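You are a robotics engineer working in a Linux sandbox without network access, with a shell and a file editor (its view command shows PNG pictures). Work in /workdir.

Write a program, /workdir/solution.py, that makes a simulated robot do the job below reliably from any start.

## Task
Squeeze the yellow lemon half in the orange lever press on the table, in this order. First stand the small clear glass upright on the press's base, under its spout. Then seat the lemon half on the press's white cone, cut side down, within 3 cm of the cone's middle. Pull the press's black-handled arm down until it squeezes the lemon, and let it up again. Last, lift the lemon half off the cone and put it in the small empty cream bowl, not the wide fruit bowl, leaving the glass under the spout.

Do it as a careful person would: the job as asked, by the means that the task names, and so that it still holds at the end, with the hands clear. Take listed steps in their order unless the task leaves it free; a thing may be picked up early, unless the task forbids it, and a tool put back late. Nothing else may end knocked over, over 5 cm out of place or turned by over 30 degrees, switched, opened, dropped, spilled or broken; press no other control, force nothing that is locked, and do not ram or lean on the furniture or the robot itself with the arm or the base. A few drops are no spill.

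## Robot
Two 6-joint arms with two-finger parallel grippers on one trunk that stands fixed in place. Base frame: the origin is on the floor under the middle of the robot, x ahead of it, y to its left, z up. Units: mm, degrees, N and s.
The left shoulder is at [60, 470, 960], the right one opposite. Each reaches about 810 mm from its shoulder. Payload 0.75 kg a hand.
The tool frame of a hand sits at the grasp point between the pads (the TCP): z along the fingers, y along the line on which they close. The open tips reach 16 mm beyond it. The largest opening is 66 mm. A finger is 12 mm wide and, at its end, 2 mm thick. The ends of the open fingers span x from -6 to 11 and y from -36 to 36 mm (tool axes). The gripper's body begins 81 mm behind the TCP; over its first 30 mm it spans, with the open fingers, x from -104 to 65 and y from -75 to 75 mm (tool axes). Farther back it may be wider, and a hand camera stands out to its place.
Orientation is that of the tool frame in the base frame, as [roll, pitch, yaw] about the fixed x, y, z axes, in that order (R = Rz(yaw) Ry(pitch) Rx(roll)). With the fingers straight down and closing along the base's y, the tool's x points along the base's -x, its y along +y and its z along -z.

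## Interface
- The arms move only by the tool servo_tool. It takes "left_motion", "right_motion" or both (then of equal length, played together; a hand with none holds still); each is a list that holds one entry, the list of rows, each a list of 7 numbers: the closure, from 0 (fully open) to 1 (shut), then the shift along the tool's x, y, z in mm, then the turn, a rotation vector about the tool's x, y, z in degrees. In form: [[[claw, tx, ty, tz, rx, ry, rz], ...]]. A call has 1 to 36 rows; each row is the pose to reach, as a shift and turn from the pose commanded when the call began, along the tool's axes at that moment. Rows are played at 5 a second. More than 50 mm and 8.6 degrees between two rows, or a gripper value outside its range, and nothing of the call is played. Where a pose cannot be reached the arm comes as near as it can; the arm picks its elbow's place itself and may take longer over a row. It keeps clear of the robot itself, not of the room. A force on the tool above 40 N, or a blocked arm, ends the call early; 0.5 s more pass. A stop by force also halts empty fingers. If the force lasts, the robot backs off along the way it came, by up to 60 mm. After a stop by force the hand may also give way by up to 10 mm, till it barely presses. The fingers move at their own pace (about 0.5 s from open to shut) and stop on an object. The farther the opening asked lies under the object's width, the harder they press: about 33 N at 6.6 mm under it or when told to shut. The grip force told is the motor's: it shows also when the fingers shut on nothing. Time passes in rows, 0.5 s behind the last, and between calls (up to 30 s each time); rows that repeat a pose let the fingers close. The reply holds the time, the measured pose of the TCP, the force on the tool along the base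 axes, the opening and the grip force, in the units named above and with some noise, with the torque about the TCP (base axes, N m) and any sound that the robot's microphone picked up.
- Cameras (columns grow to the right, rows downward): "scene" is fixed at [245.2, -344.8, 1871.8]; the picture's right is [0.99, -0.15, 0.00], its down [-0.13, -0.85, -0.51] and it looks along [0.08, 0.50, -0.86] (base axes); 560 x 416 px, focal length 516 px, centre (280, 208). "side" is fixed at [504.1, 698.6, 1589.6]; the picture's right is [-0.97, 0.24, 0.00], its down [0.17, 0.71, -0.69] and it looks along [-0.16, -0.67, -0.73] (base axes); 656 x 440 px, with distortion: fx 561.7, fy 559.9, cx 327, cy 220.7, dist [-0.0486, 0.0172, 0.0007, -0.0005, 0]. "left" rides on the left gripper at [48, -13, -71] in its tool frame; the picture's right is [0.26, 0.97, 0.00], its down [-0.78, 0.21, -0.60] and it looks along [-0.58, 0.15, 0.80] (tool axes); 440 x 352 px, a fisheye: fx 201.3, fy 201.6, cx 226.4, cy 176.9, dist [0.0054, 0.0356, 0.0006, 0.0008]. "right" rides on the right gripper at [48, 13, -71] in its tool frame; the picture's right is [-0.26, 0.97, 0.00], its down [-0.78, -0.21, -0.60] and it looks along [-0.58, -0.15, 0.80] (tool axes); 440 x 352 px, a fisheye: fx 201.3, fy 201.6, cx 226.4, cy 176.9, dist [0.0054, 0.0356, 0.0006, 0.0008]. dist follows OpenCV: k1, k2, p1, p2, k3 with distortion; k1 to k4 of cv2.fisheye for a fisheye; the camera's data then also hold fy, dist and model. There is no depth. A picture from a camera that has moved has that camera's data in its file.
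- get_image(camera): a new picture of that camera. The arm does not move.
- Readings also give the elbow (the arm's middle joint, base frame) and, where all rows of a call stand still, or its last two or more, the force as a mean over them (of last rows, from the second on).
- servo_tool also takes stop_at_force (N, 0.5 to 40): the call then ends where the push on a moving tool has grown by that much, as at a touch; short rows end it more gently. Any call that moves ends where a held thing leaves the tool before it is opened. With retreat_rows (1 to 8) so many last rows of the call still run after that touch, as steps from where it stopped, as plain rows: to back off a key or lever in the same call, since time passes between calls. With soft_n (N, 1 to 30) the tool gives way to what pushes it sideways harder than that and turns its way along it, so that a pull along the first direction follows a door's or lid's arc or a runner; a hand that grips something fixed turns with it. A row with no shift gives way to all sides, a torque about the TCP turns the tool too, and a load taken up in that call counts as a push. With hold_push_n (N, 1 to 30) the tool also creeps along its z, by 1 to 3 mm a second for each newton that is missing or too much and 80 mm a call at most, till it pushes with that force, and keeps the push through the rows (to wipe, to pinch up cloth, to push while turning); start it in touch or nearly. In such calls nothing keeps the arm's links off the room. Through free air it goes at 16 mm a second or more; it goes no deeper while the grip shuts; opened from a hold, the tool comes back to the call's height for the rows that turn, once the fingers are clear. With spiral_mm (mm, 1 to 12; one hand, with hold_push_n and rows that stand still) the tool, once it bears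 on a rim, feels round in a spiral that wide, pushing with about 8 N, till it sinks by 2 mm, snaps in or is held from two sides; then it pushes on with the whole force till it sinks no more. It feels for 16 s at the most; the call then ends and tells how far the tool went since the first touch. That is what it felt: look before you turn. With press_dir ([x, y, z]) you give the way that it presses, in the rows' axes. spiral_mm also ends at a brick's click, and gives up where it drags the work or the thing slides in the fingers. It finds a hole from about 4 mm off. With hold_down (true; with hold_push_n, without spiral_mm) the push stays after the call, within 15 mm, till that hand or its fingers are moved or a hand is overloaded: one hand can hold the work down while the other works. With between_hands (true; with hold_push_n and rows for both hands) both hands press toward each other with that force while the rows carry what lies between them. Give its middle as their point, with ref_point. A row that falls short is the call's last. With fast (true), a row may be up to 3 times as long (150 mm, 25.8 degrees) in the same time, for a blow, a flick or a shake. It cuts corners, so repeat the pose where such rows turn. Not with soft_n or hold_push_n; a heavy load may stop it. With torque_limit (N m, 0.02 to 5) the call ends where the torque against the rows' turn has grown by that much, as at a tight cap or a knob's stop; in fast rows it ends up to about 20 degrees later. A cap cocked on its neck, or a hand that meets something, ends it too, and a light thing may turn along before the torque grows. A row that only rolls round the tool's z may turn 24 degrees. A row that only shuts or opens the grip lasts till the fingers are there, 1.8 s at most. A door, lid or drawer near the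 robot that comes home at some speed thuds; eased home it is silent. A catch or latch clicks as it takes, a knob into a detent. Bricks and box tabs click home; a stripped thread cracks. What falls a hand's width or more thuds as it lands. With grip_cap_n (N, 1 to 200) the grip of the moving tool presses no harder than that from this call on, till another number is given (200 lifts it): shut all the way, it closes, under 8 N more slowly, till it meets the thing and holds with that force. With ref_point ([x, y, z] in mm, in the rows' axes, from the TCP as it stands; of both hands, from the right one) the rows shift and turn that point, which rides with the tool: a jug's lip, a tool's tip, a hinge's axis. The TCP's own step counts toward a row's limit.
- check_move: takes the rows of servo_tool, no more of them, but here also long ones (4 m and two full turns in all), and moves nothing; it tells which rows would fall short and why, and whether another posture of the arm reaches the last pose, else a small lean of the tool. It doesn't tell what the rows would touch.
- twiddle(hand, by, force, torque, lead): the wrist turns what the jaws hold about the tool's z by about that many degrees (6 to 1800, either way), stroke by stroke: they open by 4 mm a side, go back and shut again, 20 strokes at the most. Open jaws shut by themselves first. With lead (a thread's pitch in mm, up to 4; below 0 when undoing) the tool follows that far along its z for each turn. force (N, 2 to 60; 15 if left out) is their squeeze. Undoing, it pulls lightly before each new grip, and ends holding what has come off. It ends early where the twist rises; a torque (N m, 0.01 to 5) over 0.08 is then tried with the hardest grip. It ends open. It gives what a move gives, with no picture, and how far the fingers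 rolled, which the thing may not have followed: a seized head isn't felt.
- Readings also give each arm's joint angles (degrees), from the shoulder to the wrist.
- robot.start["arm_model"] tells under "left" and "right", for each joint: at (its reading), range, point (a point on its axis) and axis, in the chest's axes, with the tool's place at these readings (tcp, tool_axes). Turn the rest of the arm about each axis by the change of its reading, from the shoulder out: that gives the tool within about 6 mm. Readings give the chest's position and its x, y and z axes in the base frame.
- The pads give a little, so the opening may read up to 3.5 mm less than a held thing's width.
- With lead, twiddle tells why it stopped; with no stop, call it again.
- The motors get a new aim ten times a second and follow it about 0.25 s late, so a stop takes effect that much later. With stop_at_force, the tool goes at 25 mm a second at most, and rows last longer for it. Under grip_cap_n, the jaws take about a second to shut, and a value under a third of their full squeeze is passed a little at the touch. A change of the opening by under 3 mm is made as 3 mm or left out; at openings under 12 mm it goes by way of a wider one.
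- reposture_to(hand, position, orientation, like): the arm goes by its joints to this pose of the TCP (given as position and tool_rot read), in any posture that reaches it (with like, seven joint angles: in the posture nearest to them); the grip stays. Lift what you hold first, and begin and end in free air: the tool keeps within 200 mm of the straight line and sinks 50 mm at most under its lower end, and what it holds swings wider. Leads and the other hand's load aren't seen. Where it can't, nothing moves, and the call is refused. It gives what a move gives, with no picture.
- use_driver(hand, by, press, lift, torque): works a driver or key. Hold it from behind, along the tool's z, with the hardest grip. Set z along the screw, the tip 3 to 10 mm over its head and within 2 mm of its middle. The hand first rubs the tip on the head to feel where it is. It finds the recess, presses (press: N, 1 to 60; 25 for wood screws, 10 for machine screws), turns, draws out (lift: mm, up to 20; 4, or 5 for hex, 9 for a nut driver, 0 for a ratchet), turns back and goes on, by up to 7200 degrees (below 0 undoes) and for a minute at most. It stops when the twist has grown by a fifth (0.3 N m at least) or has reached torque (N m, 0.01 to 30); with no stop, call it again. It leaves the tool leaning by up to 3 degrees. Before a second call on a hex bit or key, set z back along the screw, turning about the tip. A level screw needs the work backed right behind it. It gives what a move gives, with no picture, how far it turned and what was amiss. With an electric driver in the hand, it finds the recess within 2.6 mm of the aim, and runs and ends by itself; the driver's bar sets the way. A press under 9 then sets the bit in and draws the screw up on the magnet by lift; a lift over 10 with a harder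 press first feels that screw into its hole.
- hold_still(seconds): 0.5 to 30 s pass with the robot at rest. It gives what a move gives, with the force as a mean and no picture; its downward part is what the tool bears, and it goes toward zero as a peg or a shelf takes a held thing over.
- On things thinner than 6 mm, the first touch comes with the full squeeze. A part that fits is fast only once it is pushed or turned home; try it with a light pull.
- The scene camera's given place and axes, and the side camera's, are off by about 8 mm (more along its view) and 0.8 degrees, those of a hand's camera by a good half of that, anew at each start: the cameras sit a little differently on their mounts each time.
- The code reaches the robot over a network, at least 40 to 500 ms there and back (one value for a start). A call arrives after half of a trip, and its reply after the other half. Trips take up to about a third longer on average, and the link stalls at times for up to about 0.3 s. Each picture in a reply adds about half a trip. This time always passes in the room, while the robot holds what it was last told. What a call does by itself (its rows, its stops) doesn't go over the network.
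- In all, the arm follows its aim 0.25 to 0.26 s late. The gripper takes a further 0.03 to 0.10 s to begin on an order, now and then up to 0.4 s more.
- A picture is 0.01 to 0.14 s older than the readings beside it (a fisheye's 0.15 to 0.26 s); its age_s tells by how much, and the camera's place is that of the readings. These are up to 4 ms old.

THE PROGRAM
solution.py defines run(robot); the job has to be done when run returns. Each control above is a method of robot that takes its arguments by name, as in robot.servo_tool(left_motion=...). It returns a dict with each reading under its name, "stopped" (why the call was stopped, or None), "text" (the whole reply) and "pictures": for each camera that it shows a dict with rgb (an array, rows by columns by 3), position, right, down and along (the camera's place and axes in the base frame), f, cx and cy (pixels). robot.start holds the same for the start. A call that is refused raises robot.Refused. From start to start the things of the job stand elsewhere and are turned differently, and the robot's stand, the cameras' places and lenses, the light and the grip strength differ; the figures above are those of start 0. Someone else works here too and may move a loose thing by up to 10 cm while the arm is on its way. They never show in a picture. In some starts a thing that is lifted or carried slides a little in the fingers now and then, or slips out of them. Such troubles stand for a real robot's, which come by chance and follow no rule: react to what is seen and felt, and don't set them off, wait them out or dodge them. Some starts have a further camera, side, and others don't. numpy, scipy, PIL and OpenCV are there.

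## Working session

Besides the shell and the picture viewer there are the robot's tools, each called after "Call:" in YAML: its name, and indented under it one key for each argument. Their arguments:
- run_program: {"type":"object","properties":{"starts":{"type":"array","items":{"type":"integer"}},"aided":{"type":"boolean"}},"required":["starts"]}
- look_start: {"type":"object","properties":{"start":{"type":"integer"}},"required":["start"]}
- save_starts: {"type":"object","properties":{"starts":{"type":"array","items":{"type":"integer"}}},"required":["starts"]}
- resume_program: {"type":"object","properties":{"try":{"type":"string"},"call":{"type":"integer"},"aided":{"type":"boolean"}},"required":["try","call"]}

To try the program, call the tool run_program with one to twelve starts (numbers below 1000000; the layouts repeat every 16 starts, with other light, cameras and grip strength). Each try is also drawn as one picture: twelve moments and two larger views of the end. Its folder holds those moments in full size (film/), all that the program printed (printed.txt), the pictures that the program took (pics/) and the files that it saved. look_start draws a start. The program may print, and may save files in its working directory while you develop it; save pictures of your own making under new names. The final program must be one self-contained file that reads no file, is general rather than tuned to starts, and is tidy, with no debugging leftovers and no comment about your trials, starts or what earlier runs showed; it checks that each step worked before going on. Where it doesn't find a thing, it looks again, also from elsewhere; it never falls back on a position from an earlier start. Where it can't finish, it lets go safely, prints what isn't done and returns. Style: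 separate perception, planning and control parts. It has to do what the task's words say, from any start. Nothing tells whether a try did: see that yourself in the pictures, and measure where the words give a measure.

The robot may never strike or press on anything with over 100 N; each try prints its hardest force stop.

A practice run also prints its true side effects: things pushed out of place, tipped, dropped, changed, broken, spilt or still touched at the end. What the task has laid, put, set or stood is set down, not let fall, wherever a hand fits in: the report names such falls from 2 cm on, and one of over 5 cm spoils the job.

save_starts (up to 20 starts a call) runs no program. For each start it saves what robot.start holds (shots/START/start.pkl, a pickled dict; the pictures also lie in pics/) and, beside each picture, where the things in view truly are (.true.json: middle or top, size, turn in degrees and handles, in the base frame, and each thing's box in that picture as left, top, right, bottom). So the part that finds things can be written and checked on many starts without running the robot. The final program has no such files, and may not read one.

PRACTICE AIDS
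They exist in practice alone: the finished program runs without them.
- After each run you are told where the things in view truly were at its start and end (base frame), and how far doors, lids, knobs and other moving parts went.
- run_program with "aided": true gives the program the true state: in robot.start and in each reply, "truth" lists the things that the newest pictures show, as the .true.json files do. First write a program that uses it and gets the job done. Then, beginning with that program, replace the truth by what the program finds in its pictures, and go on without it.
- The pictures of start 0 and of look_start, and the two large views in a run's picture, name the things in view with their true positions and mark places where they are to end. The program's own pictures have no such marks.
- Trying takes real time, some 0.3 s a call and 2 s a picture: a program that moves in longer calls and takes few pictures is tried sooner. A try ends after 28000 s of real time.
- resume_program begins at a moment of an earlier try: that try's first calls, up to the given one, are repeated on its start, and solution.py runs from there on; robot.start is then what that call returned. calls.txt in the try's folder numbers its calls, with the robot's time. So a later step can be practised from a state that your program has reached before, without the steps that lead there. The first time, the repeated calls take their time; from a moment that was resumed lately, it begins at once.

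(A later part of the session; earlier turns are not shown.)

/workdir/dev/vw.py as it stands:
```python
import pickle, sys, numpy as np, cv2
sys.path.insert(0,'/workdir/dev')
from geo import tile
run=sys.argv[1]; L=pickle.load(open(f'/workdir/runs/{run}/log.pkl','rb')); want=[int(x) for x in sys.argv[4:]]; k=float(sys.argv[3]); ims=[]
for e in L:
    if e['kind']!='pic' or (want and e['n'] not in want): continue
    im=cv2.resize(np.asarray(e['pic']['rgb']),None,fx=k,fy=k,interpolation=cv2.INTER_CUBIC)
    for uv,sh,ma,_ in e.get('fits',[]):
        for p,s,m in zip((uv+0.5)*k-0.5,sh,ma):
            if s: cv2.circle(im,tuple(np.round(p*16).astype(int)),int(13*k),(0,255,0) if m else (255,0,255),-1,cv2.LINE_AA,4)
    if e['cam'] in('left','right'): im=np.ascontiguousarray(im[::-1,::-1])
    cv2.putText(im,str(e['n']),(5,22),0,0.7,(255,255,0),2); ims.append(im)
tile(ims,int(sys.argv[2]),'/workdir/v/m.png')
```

View /workdir/runs/014_start7/film.png

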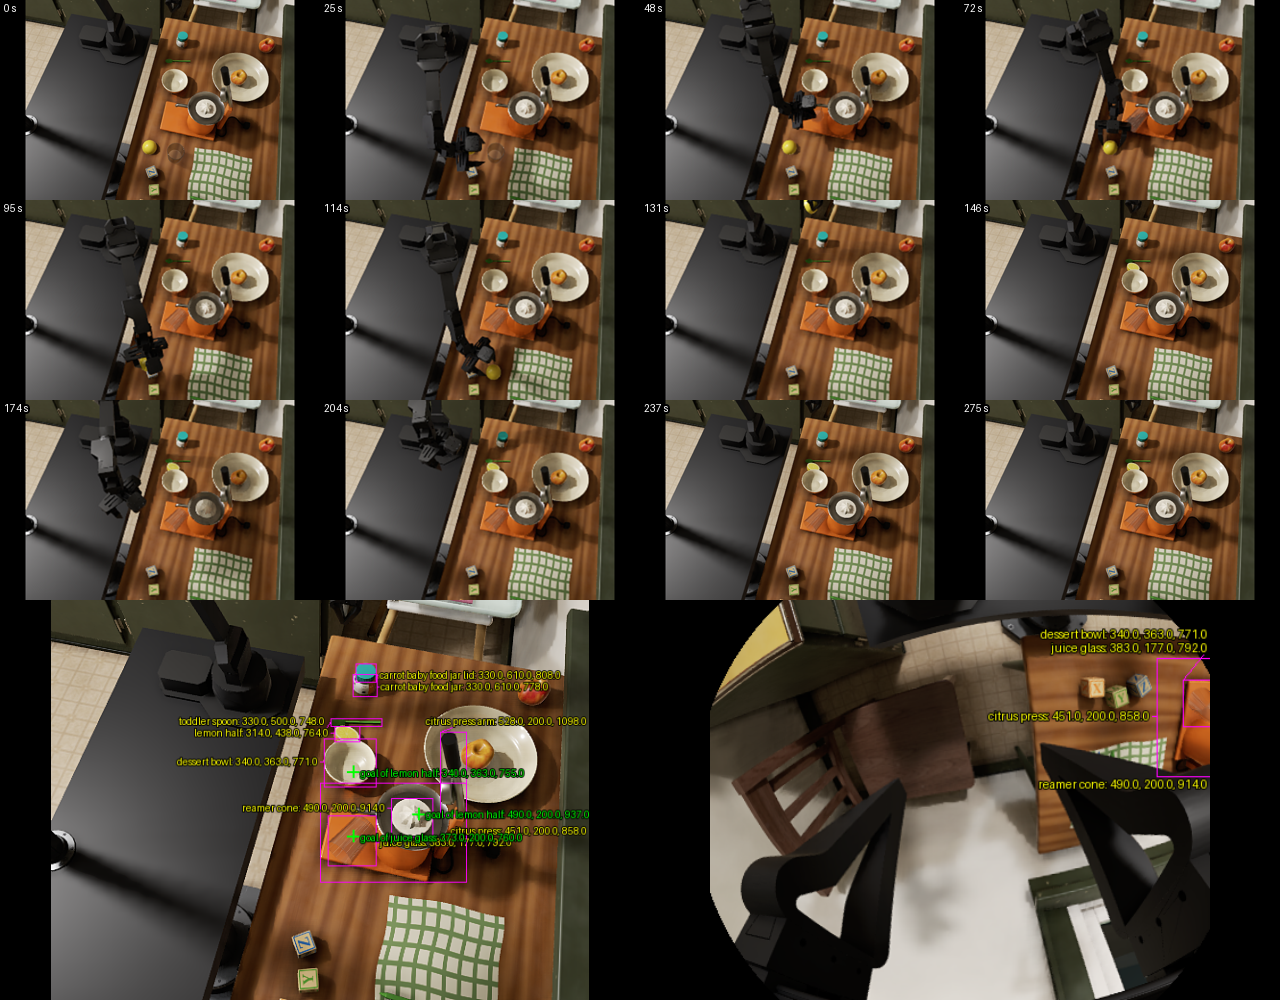

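```bash
cd /workdir; python3 dev/vw.py 014_start7 3 1.3 28 30 33 49 51 57; head -12 runs/014_start7/dbg.txt | cut -c1-200
```

```text
STEP look_around
  #1 picture scene
  #2 t=5.4 l overlook.travel r12 p=[284.3, 328.4, 1036.6] F=[9.4, -5.4, 5.5] w=66.0 gf=0.1  
  #3 view press=True 108/117 bias=[-8.  11.  -2.6  0.8  2.2 -0.7] mount=[ 0.8 -1.6 -6.5] tool=[ 275.9  339.4 1033.7]
     locate glass 0/0 shift=[0. 0. 0.] -> None | true [408.0, 29.0, 790.0] tilt 0
     locate lemon 48/55 shift=[ 5.   0.3 -0. ] -> [284.   49.3 745. ] | true [295.0, 44.0, 763.0] tilt 0 err [ 0.5 -0.1  0. ]
     locate bowl 48/48 shift=[ 2.4 -2.6  0.6] -> [328.5 368.1 745. ] | true [339.0, 364.0, 771.0] tilt 0 err [-0.3 -1.1 -0.3]
END look_around True press [479.1 204.6 745. ] glass [408.  37. 745.] lemon [284.   49.3 745. ] bowl [328.5 368.1 745. ]
STEP stand_glass
PLAN plan_glass_pick 0.77 tilt 46 y -32 az 10
PLAN plan_glass_pick 0.77 tilt 46 y -32 az 10
  #4 t=25.0 l _come_near.travel r26 p=[352.9, -14.8, 909.9] F=[-5.0, 20.7, 0.8] w=66.0 gf=0.0  
```

View /workdir/v/m.png

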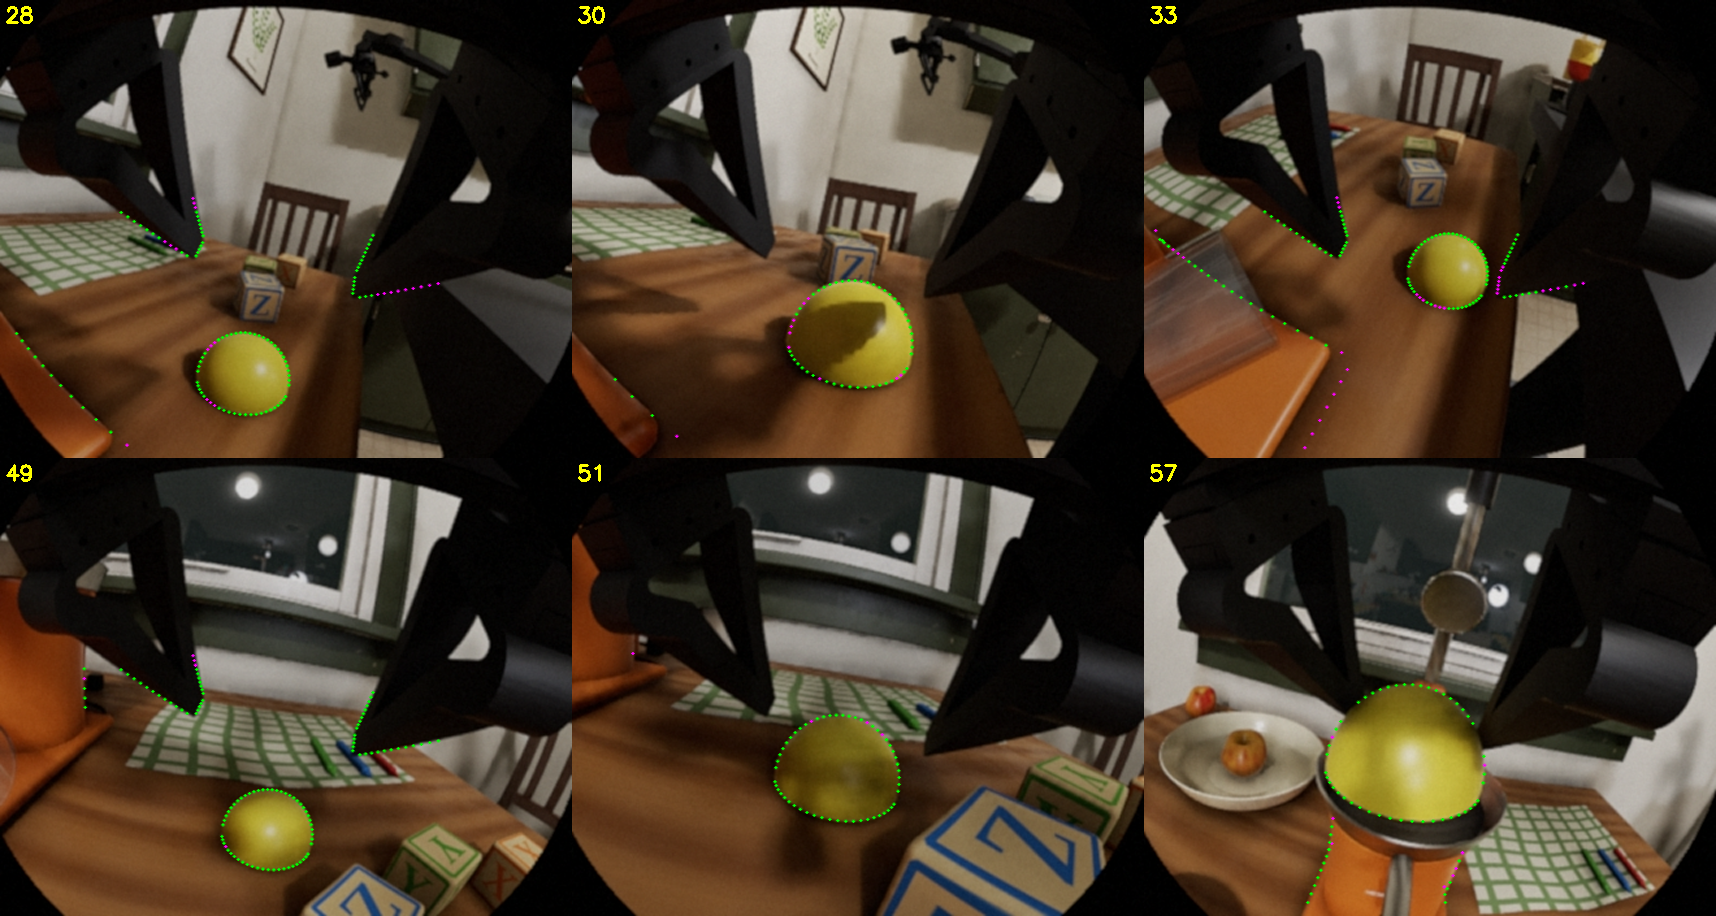

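```bash
cd /workdir; awk '/STEP stand_glass/{f=1} f' runs/014_start12/dbg.txt | cut -c1-190 | grep -v "cone_top" | sed -e 's/mount=\[[^]]*\]//' -e 's/ F=/ F/' | head -230 | awk '/END stand_glass/{c++} {print}' | cut -c1-175 | sed -n '1,40p;60,200p'
```

```text
STEP stand_glass
PLAN plan_glass_pick 0.54 tilt 38 y -32 az -60
PLAN plan_glass_pick 0.54 tilt 38 y -32 az -60
  #4 t=21.5 l _come_near.travel r15 p=[407.9, -43.8, 905.5] F[-11.0, 18.2, 1.2] w=65.9 gf=0.0  
  #5 view press=True 21/21 bias=[ -3.5 -13.5  -5.3   0.4   0.2   0.9]  tool=[404.  -56.9 899.6]
     locate glass 43/77 shift=[ 0.4  6.3 -0.9] -> [465.4 -97.7 745. ] | true [467.0, -83.0, 790.0] tilt 0 err [4.6 1.8 0. ]
  #6 t=23.6 l _come_near.open_to r3 p=[407.4, -44.8, 905.8] F[-8.0, 11.6, 1.6] w=29.9 gf=0.1  
  #7 t=25.3 l _come_near.move r6 p=[435.4, -84.4, 876.2] F[-14.4, 22.8, 0.2] w=29.9 gf=0.0  
  #8 view press=False 0/0 bias=[ -3.5 -13.5  -4.3   0.4   0.2   0.9]  tool=[431.3 -97.7 871.4]
     locate glass 42/76 shift=[ 0.5 -0.5 -1.1] -> [465.9 -98.3 745. ] | true [467.0, -83.0, 790.0] tilt 0 err [5.2 1.3 0. ]
PLAN plan_glass_carry 0.56 tilt 38 y -32 az -90
  #9 t=27.9 l carry_glass.move r7 p=[442.4, -98.5, 832.0] F[-13.3, 22.6, 3.6] w=29.9 gf=0.1  
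  #10 t=30.2 l carry_glass.grip r6 p=[442.3, -101.0, 833.8] F[-7.7, 11.2, 2.9] w=5.8 gf=25.7  
  #11 t=31.8 l carry_glass.move r5 p=[441.7, -98.5, 861.9] F[-0.5, -1.3, -10.7] w=5.8 gf=25.4  
  #12 view press=False 0/0 bias=[ -3.5 -13.5  -3.3   0.4   0.2   0.9]  tool=[ 437.9 -111.4  858.1] G[467.0, -82.0, 818.0]/1
  #13 t=36.5 l carry_glass.move r20 p=[349.6, 107.6, 865.1] F[13.0, -11.6, -8.2] w=5.4 gf=24.9  
  #14 view press=True 36/38 bias=[ -9.1 -15.6  -3.2   1.1   1.6   0.2]  tool=[339.9  92.9 861.3] G[376.0, 111.0, 820.0]/0
  #15 t=38.0 l carry_glass.move r2 p=[353.8, 110.3, 861.1] F[2.4, -2.5, 4.3] w=5.4 gf=25.2  
  #16 view press=True 34/38 bias=[ -9.8 -15.4  -2.5   1.1   1.6   0.3]  tool=[343.8  95.5 857.8] G[380.0, 112.0, 817.0]/1
  #17 t=40.5 l carry_glass.move r7 p=[389.5, 110.6, 857.2] F[-13.3, 7.9, 0.5] w=5.4 gf=25.6  
  #18 view press=True 32/33 bias=[-10.7 -14.4  -2.3   1.    1.8   0.3]  tool=[378.6  97.  854.3] G[416.0, 113.0, 813.0]/0
  #19 t=42.6 l _stand_glass.move r5 p=[392.9, 110.0, 850.3] F[1.1, -0.8, 10.3] w=5.4 gf=25.0  
  #20 t=43.3 l _stand_glass.relax r1 p=[392.9, 110.0, 850.6] F[-8.3, 3.7, -3.9] w=5.4 gf=25.1  
  #21 t=44.5 l _stand_glass.open_to r3 p=[393.2, 109.5, 851.2] F[-6.9, 3.7, -4.3] w=17.6 gf=0.1  
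  #22 t=46.5 l _stand_glass.move r7 p=[391.5, 143.4, 903.6] F[13.4, -9.0, -7.1] w=17.6 gf=0.1  
  #23 t=48.0 l _stand_glass.open_to r3 p=[391.2, 144.4, 903.8] F[12.7, -8.2, -4.6] w=65.9 gf=0.0  
  #24 t=49.4 l carry_glass.move r4 p=[391.1, 184.6, 930.0] F[13.4, -8.4, -4.5] w=65.9 gf=0.2  
  #25 view press=True 48/53 bias=[ -9.7 -16.   -4.5   0.6   2.2   0.4]  tool=[380.7 169.4 924.9]
     locate glass 67/76 shift=[ 3.7  4.2 -0.3] -> [412.6  92.9 760.5] | true [419.0, 111.0, 806.0] tilt 0 err [-0.2 -1.6 -0.5]
END stand_glass True press [533.8  83.5 745. ] glass [412.6  92.9 760.5] lemon [364.9 -41.6 745. ] bowl [320.  255.9 745. ]
STEP seat_lemon
PLAN plan_lemon_pick 0.80 tilt 48 y 0 az 10
PLAN plan_lemon_pick 0.80 tilt 48 y 0 az 10
  #26 t=58.8 l _come_near.travel r32 p=[317.0, -32.5, 845.7] F[1.4, -5.4, 4.1] w=65.9 gf=0.1  
  #27 view press=True 44/48 bias=[ -7.6 -19.4   4.3  -1.4  -2.5   0.8]  tool=[309.6 -52.  849.6]
     locate lemon 54/54 shift=[-3.6 -2.   1.1] -> [361.3 -43.7 745. ] | true [371.0, -25.0, 763.0] tilt 0 err [-3.5 -2.2  0. ]
  #28 t=61.1 l _come_near.move r6 p=[342.1, -26.9, 788.3] F[-7.3, 20.8, 5.4] w=65.9 gf=0.1  
  #29 view press=True 30/32 bias=[ -6.  -18.9   3.6  -1.5  -2.7   0.7]  tool=[336.  -45.9 791.4]
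     locate lemon 47/54 shift=[1.5 0.6 0.7] -> [362.9 -43.1 745. ] | true [371.0, -25.0, 763.0] tilt 0 err [-2.  -1.6  0. ]
  #30 t=63.8 l take_lemon.move r7 p=[363.8, -26.6, 760.3] F[-8.1, 22.6, 8.8] w=65.5 gf=0.1  
     lemon_pose x1 46/48 held [ 9.6  1.  17.4] lean f/l [0.1 0.1] vs cone f/l/u [-1.2  0.5  0.7] | true [539.0, 101.0, 952.0] tilt 0 err [ 0.1 -0.1 -0.3]
  #44 t=89.2 l _balance_lemon.ease_to r11 p=[535.2, 101.4, 956.6] F[-8.1, 8.5, -0.9] w=56.2 gf=16.2  
  #45 view press=True 29/29 bias=[ -7.4 -18.3  -0.3  -0.5  -0.7   1.4]  tool=[527.7  83.2 955.7]
     lemon_pose x1 46/48 held [ 9.5  1.1 17.5] lean f/l [-0.4 -0.1] vs cone f/l/u [ 0.9 -1.5  3.9] | true [540.0, 98.0, 954.0] tilt 0 err [0.4 0.3 0.9]
  #46 t=92.3 l _balance_lemon.ease_to r10 p=[536.0, 103.1, 955.8] F[-8.6, 7.9, 0.4] w=56.2 gf=16.7  
  #47 view press=True 29/29 bias=[ -7.3 -18.3  -0.8  -0.5  -0.8   1.4]  tool=[528.2  84.8 954.6]
     lemon_pose x1 44/48 held [ 9.7  0.9 17.4] lean f/l [ 0.3 -0.1] vs cone f/l/u [0.7 0.  2.7] | true [541.0, 100.0, 953.0] tilt 0 err [-0.3 -0.2  0.7]
  #48 t=94.1 l _balance_lemon.nod r4 p=[536.1, 102.8, 953.2] F[-12.9, 12.7, 1.0] w=56.2 gf=16.4  
  #49 view press=True 29/29 bias=[ -7.5 -17.7  -0.7  -0.4  -0.8   1.4]  tool=[528.2  84.7 951.9]
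     lemon_pose x1 46/48 held [ 9.7  1.  17.4] lean f/l [ 0.6 -0.3] vs cone f/l/u [ 0.7  0.1 -0. ] | true [541.0, 99.0, 951.0] tilt 1 err [-0.3  0.8 -0. ]
  #50 t=95.4 l seat_lemon.relax r1 p=[537.2, 102.5, 954.1] F[0.7, -1.0, -1.4] w=56.2 gf=16.4  
  #51 t=96.6 l seat_lemon.open_to r3 p=[537.2, 102.3, 954.6] F[-6.7, 6.4, -5.1] w=65.9 gf=0.1  
  #52 t=98.8 l seat_lemon.nod r8 p=[537.4, 102.3, 973.1] F[6.2, -5.5, -5.3] w=65.9 gf=0.0  
  #53 t=100.9 l seat_lemon.move r8 p=[473.2, 125.2, 1010.8] F[12.3, -13.0, -1.5] w=65.9 gf=0.0  
  #54 view press=True 43/45 bias=[ -7.4 -17.4  -1.3  -0.6  -0.9   0.9]  tool=[ 465.5  107.6 1008.7]
     lemon_pose x1 55/56 held [ 10.6   3.5 104.7] lean f/l [0.4 0. ] vs cone f/l/u [ 1.1 -0.   0.3] | true [542.0, 99.0, 951.0] tilt 0 err [-0.9  0.6  0.3]
END seat_lemon True press [533.8  83.5 745. ] glass [412.6  92.9 760.5] lemon [534.8  83.1 933.3] bowl [320.  255.9 745. ]
STEP squeeze_lemon
PLAN plan_lever 0.88 tilt 180 y -6 az 0
  #55 t=107.3 l pull_lever.travel r23 p=[472.4, 128.3, 1112.8] F[-17.0, 7.3, -8.1] w=65.9 gf=0.1  
  #56 t=111.3 l pull_lever.travel r17 p=[562.5, 159.3, 1176.4] F[-25.7, 4.2, -6.4] w=65.9 gf=0.1  
  #57 view press=True 67/89 bias=[-10.  -17.3  -0.2   1.7   2.6  -0.8]  tool=[ 552.8  143.  1176. ]
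     lemon_pose x1 47/53 held [-225.1   71.7   69.8] lean f/l [1.2 0. ] vs cone f/l/u [ 1.8 -1.7  4.2] | true [542.0, 99.0, 951.0] tilt 0 err [-0.3  2.8  4.2]
  #58 t=113.9 l pull_lever.move r7 p=[563.3, 94.9, 1174.8] F[-25.2, 10.3, -6.3] w=65.9 gf=0.1  
  #59 view press=True 32/40 bias=[ -9.8 -19.5  -1.6   1.5   2.3  -1.4]  tool=[ 553.9   76.2 1173.1]
  #60 t=118.2 l pull_lever.grip r6 p=[563.0, 93.6, 1175.1] F[-6.3, 5.1, 0.1] w=18.4 gf=15.4  
STEP _stroke
  #61 t=121.8 l _stroke.swing r15 p=[436.6, 95.8, 1042.8] F[12.3, -7.4, 5.1] w=18.4 gf=14.6  
  #62 t=123.0 l _stroke.swing r3 p=[434.4, 96.2, 1035.7] F[13.0, -7.7, 4.6] w=18.4 gf=15.2  
  #63 t=124.1 l _stroke.swing r3 p=[432.0, 96.5, 1029.3] F[12.9, -7.7, 4.6] w=18.7 gf=15.7  
  #64 t=125.3 l _stroke.swing r3 p=[430.2, 96.8, 1022.1] F[12.7, -7.7, 6.1] w=18.7 gf=15.3  
  #65 t=126.4 l _stroke.swing r3 p=[428.7, 96.9, 1015.3] F[12.7, -8.4, 4.2] w=18.7 gf=15.9  
  #66 t=127.6 l _stroke.swing r3 p=[427.9, 96.3, 1009.5] F[12.7, -9.2, 5.1] w=18.7 gf=15.7  
  #67 t=128.8 l _stroke.swing r3 p=[427.1, 95.6, 1002.8] F[10.8, -8.3, 4.9] w=18.7 gf=15.4  
  #68 t=129.9 l _stroke.swing r3 p=[425.8, 95.2, 995.5] F[11.2, -8.6, 6.0] w=18.7 gf=15.8  
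  #69 t=131.1 l _stroke.swing r3 p=[425.6, 94.2, 988.9] F[12.3, -10.4, 6.5] w=18.7 gf=15.9  
  #70 t=132.3 l _stroke.swing r3 p=[424.9, 95.0, 982.5] F[13.4, -9.9, 7.4] w=18.7 gf=16.4  
  #71 t=133.4 l _stroke.swing r3 p=[424.6, 95.1, 975.1] F[3.4, -5.3, 6.1] w=18.7 gf=16.0  
  #72 t=134.6 l _stroke.swing r3 p=[424.5, 94.9, 968.9] F[3.6, -6.0, 5.5] w=18.7 gf=16.2  EXTRA heard: thud
  #73 t=136.6 l _stroke.swing r7 p=[424.1, 96.0, 996.4] F[8.0, -9.3, -2.2] w=18.7 gf=16.1  
  #74 t=140.9 l _stroke.swing r19 p=[561.7, 95.4, 1179.6] F[-30.3, 11.3, -5.7] w=18.7 gf=16.5  
END _stroke False press [533.8  83.5 745. ] glass [412.6  92.9 760.5] lemon [535.6  84.9 937.2] bowl [320.  255.9 745. ]
  #75 t=142.3 l pull_lever.open_to r3 p=[565.8, 94.7, 1172.7] F[-26.5, 8.4, -6.9] w=65.9 gf=0.0  
  #76 t=144.1 l pull_lever.move r6 p=[569.6, 160.1, 1172.8] F[28.8, -7.6, 3.3] w=65.9 gf=0.0  
  #77 view press=True 56/70 bias=[ -9.5 -19.8  -1.7   1.8   2.4  -0.8]  tool=[ 560.4  141.  1170.5]
     lemon_pose x1 2/54 None | true [580.0, 81.0, 929.0] tilt 33
     lemon_pose x24 51/57 held [-241.4   69.7   68. ] lean f/l [-16.7 -27.7] vs cone f/l/u [-14.5 -38.4 -15.8] | true [580.0, 81.0, 929.0] tilt 33 err [0.5 3.4 5.5]
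END squeeze_lemon False press [533.8  83.5 745. ] glass [412.6  92.9 760.5] lemon [566.1  72.8 919.4] bowl [320.  255.9 745. ]
STEP squeeze_lemon
STEP seat_lemon
PLAN plan_lemon_pick -1.00
STEP _shift_lemon
PLAN plan_lemon_pick 0.77 tilt 44 y 0 az -85
PLAN plan_lemon_pick 0.29 tilt 76 y 0 az 0
PLAN plan_lemon_pick 0.29 tilt 76 y 0 az 0
  #78 t=157.7 l _come_near.travel r33 p=[406.9, 154.9, 966.7] F[-11.4, 12.1, -2.9] w=65.9 gf=0.1  
  #79 t=161.9 l _come_near.travel r18 p=[502.5, 96.8, 978.9] F[-13.2, 16.1, -0.8] w=65.9 gf=0.0  
  #80 view press=False 18/32 bias=[ -9.5 -19.8  -1.7   1.8   2.4  -0.8]  tool=[492.6  77.1 976.6]
     lemon_pose x1 2/55 None | true [580.0, 81.0, 929.0] tilt 33
     lemon_pose x24 31/31 held [  5.9 -23.8  92.8] lean f/l [ 33.  -16.6] vs cone f/l/u [ 29.7 -16.  -31.5] | true [580.0, 81.0, 929.0] tilt 33 err [ -9.3  -0.6 -10.5]
  #81 t=166.0 l _come_near.move r6 p=[550.8, 85.8, 943.8] F[-16.9, 20.5, -2.5] w=65.9 gf=0.0  
  #82 view press=True 25/32 bias=[ -4.4 -18.1   1.4  -0.3   0.1   1.6]  tool=[545.9  67.7 944.6]
     lemon_pose x1 33/42 held [13.5 -7.6 31.2] lean f/l [ 34.5 -14.4] vs cone f/l/u [ 32.6 -16.2 -23.8] | true [580.0, 81.0, 929.0] tilt 33 err [-5.7  0.3 -2.8]
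  #83 t=169.2 l _straddle_lemon.ease_to r10 p=[559.1, 83.2, 930.4] F[6.5, -7.5, 4.7] w=65.9 gf=0.0  
  #84 view press=True 23/30 bias=[ -5.2 -18.3   2.   -0.3  -0.2   1.6]  tool=[553.6  65.1 931.8]
     lemon_pose x1 36/44 held [ 7.4 -0.3 20.4] lean f/l [ 33. -13.] vs cone f/l/u [ 36.1 -14.1 -23.3] | true [580.0, 81.0, 929.0] tilt 33 err [-2.9  0.7 -2.2]
  #85 t=172.5 l _straddle_lemon.ease_to r11 p=[567.2, 82.8, 938.4] F[1.1, -1.0, 3.8] w=65.9 gf=0.2  
  #86 view press=False 16/16 bias=[ -5.2 -18.3   2.   -0.3  -0.2   1.6]  tool=[561.7  64.7 939.7]
     lemon_pose x1 43/46 held [17.3 -2.1 20.6] lean f/l [ 31.9 -13.7] vs cone f/l/u [ 37.9 -14.2 -22.2] | true [580.0, 81.0, 929.0] tilt 33 err [-1.2  0.5 -1.1]
  #87 t=175.7 l _straddle_lemon.ease_to r11 p=[567.0, 84.7, 939.3] F[-7.1, 8.7, 1.1] w=65.9 gf=0.0  
  #88 view press=False 15/16 bias=[ -5.2 -18.3   2.   -0.3  -0.2   1.6]  tool=[561.4  66.2 940.6]
     lemon_pose x1 41/44 held [17.8 -3.9 20.8] lean f/l [ 31.7 -13.5] vs cone f/l/u [ 37.5 -14.  -22.2] | true [580.0, 81.0, 929.0] tilt 33 err [-1.5  0.8 -1. ]
  #89 t=179.0 l _straddle_lemon.ease_to r11 p=[566.9, 83.1, 936.1] F[-8.5, 9.6, 1.4] w=65.9 gf=0.1  
  #90 view press=False 14/16 bias=[ -5.2 -18.3   2.   -0.3  -0.2   1.6]  tool=[561.6  65.2 937.4]
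     lemon_pose x1 40/46 held [16.3 -2.  18.8] lean f/l [ 32.  -13.7] vs cone f/l/u [ 37.7 -14.1 -22.5] | true [580.0, 82.0, 929.0] tilt 33 err [-1.3 -0.2 -1.4]
  #91 t=182.3 l _straddle_lemon.ease_to r11 p=[566.9, 82.4, 937.1] F[4.8, -4.8, 3.8] w=65.9 gf=0.1  
  #92 view press=False 17/17 bias=[ -5.2 -18.3   2.   -0.3  -0.2   1.6]  tool=[561.2  64.  938.7]
     lemon_pose x1 39/46 held [16.8 -1.3 20.2] lean f/l [ 31.9 -13.7] vs cone f/l/u [ 37.8 -14.2 -22.3] | true [580.0, 82.0, 929.0] tilt 33 err [-1.2 -0.3 -1.2]
  #93 t=184.3 l _straddle_lemon.nod r5 p=[566.7, 82.4, 929.6] F[-1.2, 1.3, 3.4] w=65.9 gf=0.1  
  #94 t=186.3 l take_lemon.grip r6 p=[566.9, 82.5, 928.7] F[-7.1, 8.2, 2.5] w=56.9 gf=15.9  
  #95 t=188.0 l take_lemon.move r6 p=[567.6, 81.4, 960.8] F[-0.9, 2.1, -9.7] w=56.9 gf=15.6  
  #96 view press=False 19/29 bias=[ -5.2 -18.3   2.   -0.3  -0.2   1.6]  tool=[561.9  63.1 962.3]
     lemon_pose x1 40/45 held [ 9.9  1.  15.6] lean f/l [ 30.9 -14. ] vs cone f/l/u [ 40.2 -15.    9.9] | true [581.0, 80.0, 960.0] tilt 33 err [-0.   0.5  0.1]
PLAN plan_lemon_lay 0.52 tilt 55 y -1 az -79
  #97 t=196.4 l lay_lemon.travel r36 p=[191.6, 12.4, 925.1] F[7.3, -11.5, -8.2] w=56.9 gf=17.0  
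  #98 t=197.8 l lay_lemon.travel r4 p=[196.0, 56.8, 897.4] F[7.8, -11.3, -8.9] w=56.9 gf=17.6  
  #99 view press=False 16/21 bias=[ -5.2 -18.3   2.   -0.3  -0.2   1.6]  tool=[190.3  38.9 898.8]
     lemon_pose x1 39/45 held [ 9.1  1.2 16.7] lean f/l [20.4 -0.7] vs cone f/l/u [ -12.6 -344.2  -52.2] | true [195.0, 46.0, 894.0] tilt 21 err [ 5.3 -2.5  4.5]
  #100 t=200.8 l lay_lemon.move r10 p=[299.3, 30.1, 838.1] F[-8.0, 9.6, 5.4] w=56.9 gf=17.5  
  #101 t=203.5 l lay_lemon.move r11 p=[298.5, 26.4, 772.4] F[-4.8, 9.9, 8.8] w=56.9 gf=16.9  
  #102 t=204.3 l lay_lemon.relax r1 p=[298.3, 26.1, 772.4] F[-5.3, 4.1, -0.9] w=56.9 gf=17.3  
  #103 t=205.7 l lay_lemon.open_to r3 p=[299.6, 26.1, 772.6] F[-0.1, 3.3, -1.1] w=65.9 gf=0.1  
  #104 t=209.8 l lay_lemon.move r18 p=[193.9, 53.0, 895.7] F[7.0, -11.3, -9.0] w=65.9 gf=0.1  
  #105 view press=False 13/16 bias=[ -5.2 -18.3   2.   -0.3  -0.2   1.6]  tool=[188.   35.6 897.3]
     locate lemon 56/56 shift=[3.  4.8 8.4] -> [297.    2.8 745. ] | true [294.0, 17.0, 763.0] tilt 0 err [8.8 3.8 0. ]
END _shift_lemon None press [533.8  83.5 745. ] glass [412.6  92.9 760.5] lemon [297.    2.8 745. ] bowl [320.  255.9 745. ]
END seat_lemon False press [533.8  83.5 745. ] glass [412.6  92.9 760.5] lemon [297.    2.8 745. ] bowl [320.  255.9 745. ]
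STEP seat_lemon
PLAN plan_lemon_pick 0.76 tilt 48 y 0 az -80
PLAN plan_lemon_pick 0.76 tilt 48 y 0 az -80
  #106 t=213.9 l _come_near.travel r8 p=[292.5, 77.9, 853.7] F[-9.9, 9.2, 4.8] w=65.9 gf=0.2  
  #107 view press=True 24/26 bias=[ -7.1 -22.7  -6.9  -0.    1.    0.9]  tool=[284.9  55.5 846. ]
     locate lemon 55/55 shift=[-2.2 -7.9 -3.9] -> [294.8  -5.1 745. ] | true [294.0, 17.0, 763.0] tilt 0 err [ 6.5 -4.   0. ]
  #108 t=216.3 l _come_near.move r6 p=[298.3, 44.7, 798.9] F[-6.2, 10.5, 6.8] w=65.9 gf=0.0  
  #109 view press=False 19/24 bias=[ -7.1 -22.7  -3.   -0.    1.    0.9]  tool=[290.6  22.4 795.2]
     locate lemon 50/54 shift=[-1.2 -1.4 -1.7] -> [293.6  -6.5 745. ] | true [294.0, 17.0, 763.0] tilt 0 err [ 5.3 -5.4  0. ]
  #110 t=218.8 l take_lemon.move r8 p=[301.8, 19.9, 764.2] F[-5.7, 12.3, 10.9] w=65.9 gf=0.0  
  #111 t=220.8 l take_lemon.grip r6 p=[301.4, 17.7, 764.5] F[-5.6, 10.8, 7.5] w=56.9 gf=15.7  
  #112 t=222.6 l take_lemon.move r6 p=[300.7, 16.6, 791.8] F[7.7, -10.1, -11.7] w=56.9 gf=15.6  
  #113 view press=False 12/12 bias=[ -7.1 -22.7  -1.3  -0.    1.    0.9]  tool=[292.9  -5.6 789.8]
     lemon_pose x1 42/48 held [10.7  0.1 14.8] lean f/l [ 0.1 -0.8] vs cone f/l/u [  50.5 -252.7 -161.1] | true [295.0, 15.0, 790.0] tilt 0 err [ 4.2 -6.4 -0.1]
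PLAN plan_lemon_seat 0.93 tilt 48 y 0 az -10
  #114 t=230.0 l seat_lemon.travel r32 p=[464.1, 123.0, 990.6] F[1.0, -3.0, 5.8] w=56.9 gf=17.1  
  #115 view press=True 49/53 bias=[ -7.  -18.1   0.3  -0.8  -1.6   1.3]  tool=[456.9 104.7 990.7]
     lemon_pose x1 48/48 held [11.   0.  14.5] lean f/l [-2.4 -0.6] vs cone f/l/u [-75.5   8.6  40. ] | true [467.0, 121.0, 991.0] tilt 2 err [-0.3  0.2 -0. ]
  #116 t=232.8 l seat_lemon.move r8 p=[534.1, 103.7, 961.5] F[-14.8, 14.3, -2.1] w=56.5 gf=17.2  
  #117 view press=True 28/28 bias=[ -7.5 -18.4   0.2  -0.6  -1.5   1.3]  tool=[526.3  85.5 961.6]
     lemon_pose x1 48/48 held [10.7  0.3 14.9] lean f/l [ 0.4 -0.4] vs cone f/l/u [-3.8  0.9 10.7] | true [536.0, 101.0, 961.0] tilt 1 err [0.4 0.8 0.7]
  #118 t=235.9 l _balance_lemon.ease_to r10 p=[536.3, 102.3, 951.4] F[-3.2, 5.4, 2.6] w=56.5 gf=17.5  
  #119 view press=True 28/28 bias=[ -7.4 -18.6   0.5  -0.5  -1.5   1.3]  tool=[528.7  83.7 951.9]
     lemon_pose x1 47/48 held [11.1  0.1 14.7] lean f/l [1.1 0.6] vs cone f/l/u [-1.5 -0.7  0.8] | true [539.0, 100.0, 952.0] tilt 2 err [-0.5 -0.  -0.2]
  #120 t=239.3 l _balance_lemon.ease_to r11 p=[538.0, 101.9, 951.4] F[2.3, -1.9, 4.2] w=56.5 gf=17.6  
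  #121 view press=True 28/28 bias=[ -7.7 -18.9   0.6  -0.5  -1.4   1.3]  tool=[529.9  83.4 951.3]
     lemon_pose x1 47/47 held [11.1  0.1 14.7] lean f/l [ 0.4 -0. ] vs cone f/l/u [-0.3 -0.8  0.3] | true [540.0, 100.0, 951.0] tilt 1 err [-0.4 -0.3  0.3]
  #122 t=242.7 l _balance_lemon.ease_to r11 p=[537.5, 103.8, 953.2] F[-2.3, 3.0, 1.8] w=56.5 gf=17.5  
  #123 view press=True 28/28 bias=[ -7.2 -18.5   0.8  -0.4  -1.5   1.3]  tool=[529.9  85.3 953.6]
     lemon_pose x1 43/47 held [11.2  0.1 14.6] lean f/l [ 0.2 -0.2] vs cone f/l/u [-0.6  1.1  2.5] | true [540.0, 101.0, 953.0] tilt 0 err [-0.4  0.6  0.5]
  #124 t=246.0 l _balance_lemon.ease_to r11 p=[536.8, 101.4, 953.6] F[-6.2, 6.5, 1.6] w=56.5 gf=17.0  
  #125 view press=True 28/28 bias=[ -6.6 -18.9   1.9  -0.5  -1.5   1.3]  tool=[529.8  82.5 955. ]
     lemon_pose x1 48/48 held [11.   0.2 14.7] lean f/l [-0.5  0.1] vs cone f/l/u [-0.2 -1.6  4. ] | true [539.0, 99.0, 954.0] tilt 1 err [ 0.6 -0.1  1. ]
  #126 t=249.4 l _balance_lemon.ease_to r11 p=[537.8, 103.6, 952.4] F[-6.4, 6.5, 1.4] w=56.5 gf=17.0  
  #127 view press=True 28/28 bias=[ -7.  -18.8   1.1  -0.5  -1.5   1.3]  tool=[530.7  84.7 953.2]
     lemon_pose x1 46/48 held [11.1  0.1 14.8] lean f/l [ 0.  -0.2] vs cone f/l/u [0.4 0.7 2.1] | true [540.0, 101.0, 952.0] tilt 1 err [0.5 0.1 1.1]
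  #128 t=252.9 l _balance_lemon.ease_to r11 p=[537.9, 103.2, 954.4] F[0.2, -0.8, 4.5] w=56.5 gf=17.4  
  #129 view press=True 28/28 bias=[ -7.8 -18.7   0.4  -0.4  -1.5   1.3]  tool=[530.1  84.6 954.5]
     lemon_pose x1 48/48 held [11.   0.2 14.8] lean f/l [-0.  -0.1] vs cone f/l/u [-0.1  0.5  3.5] | true [540.0, 101.0, 955.0] tilt 1 err [-0.  -0.1 -0.5]
  #130 t=254.8 l _balance_lemon.nod r4 p=[537.5, 103.1, 952.1] F[2.2, -2.7, 6.6] w=56.5 gf=17.1  
  #131 view press=True 28/28 bias=[ -7.2 -18.6   1.   -0.4  -1.5   1.3]  tool=[529.9  84.5 952.5]
     lemon_pose x1 47/48 held [10.9  0.2 14.8] lean f/l [-0.2 -0.1] vs cone f/l/u [-0.3  0.4  1.5] | true [540.0, 101.0, 952.0] tilt 1 err [-0.3 -0.2  0.5]
  #132 t=256.5 l _balance_lemon.nod r3 p=[536.9, 103.0, 950.9] F[-7.5, 7.6, 0.7] w=56.5 gf=17.2  
  #133 view press=True 28/28 bias=[ -7.3 -18.4   0.5  -0.4  -1.5   1.3]  tool=[529.4  84.4 951.2]
```

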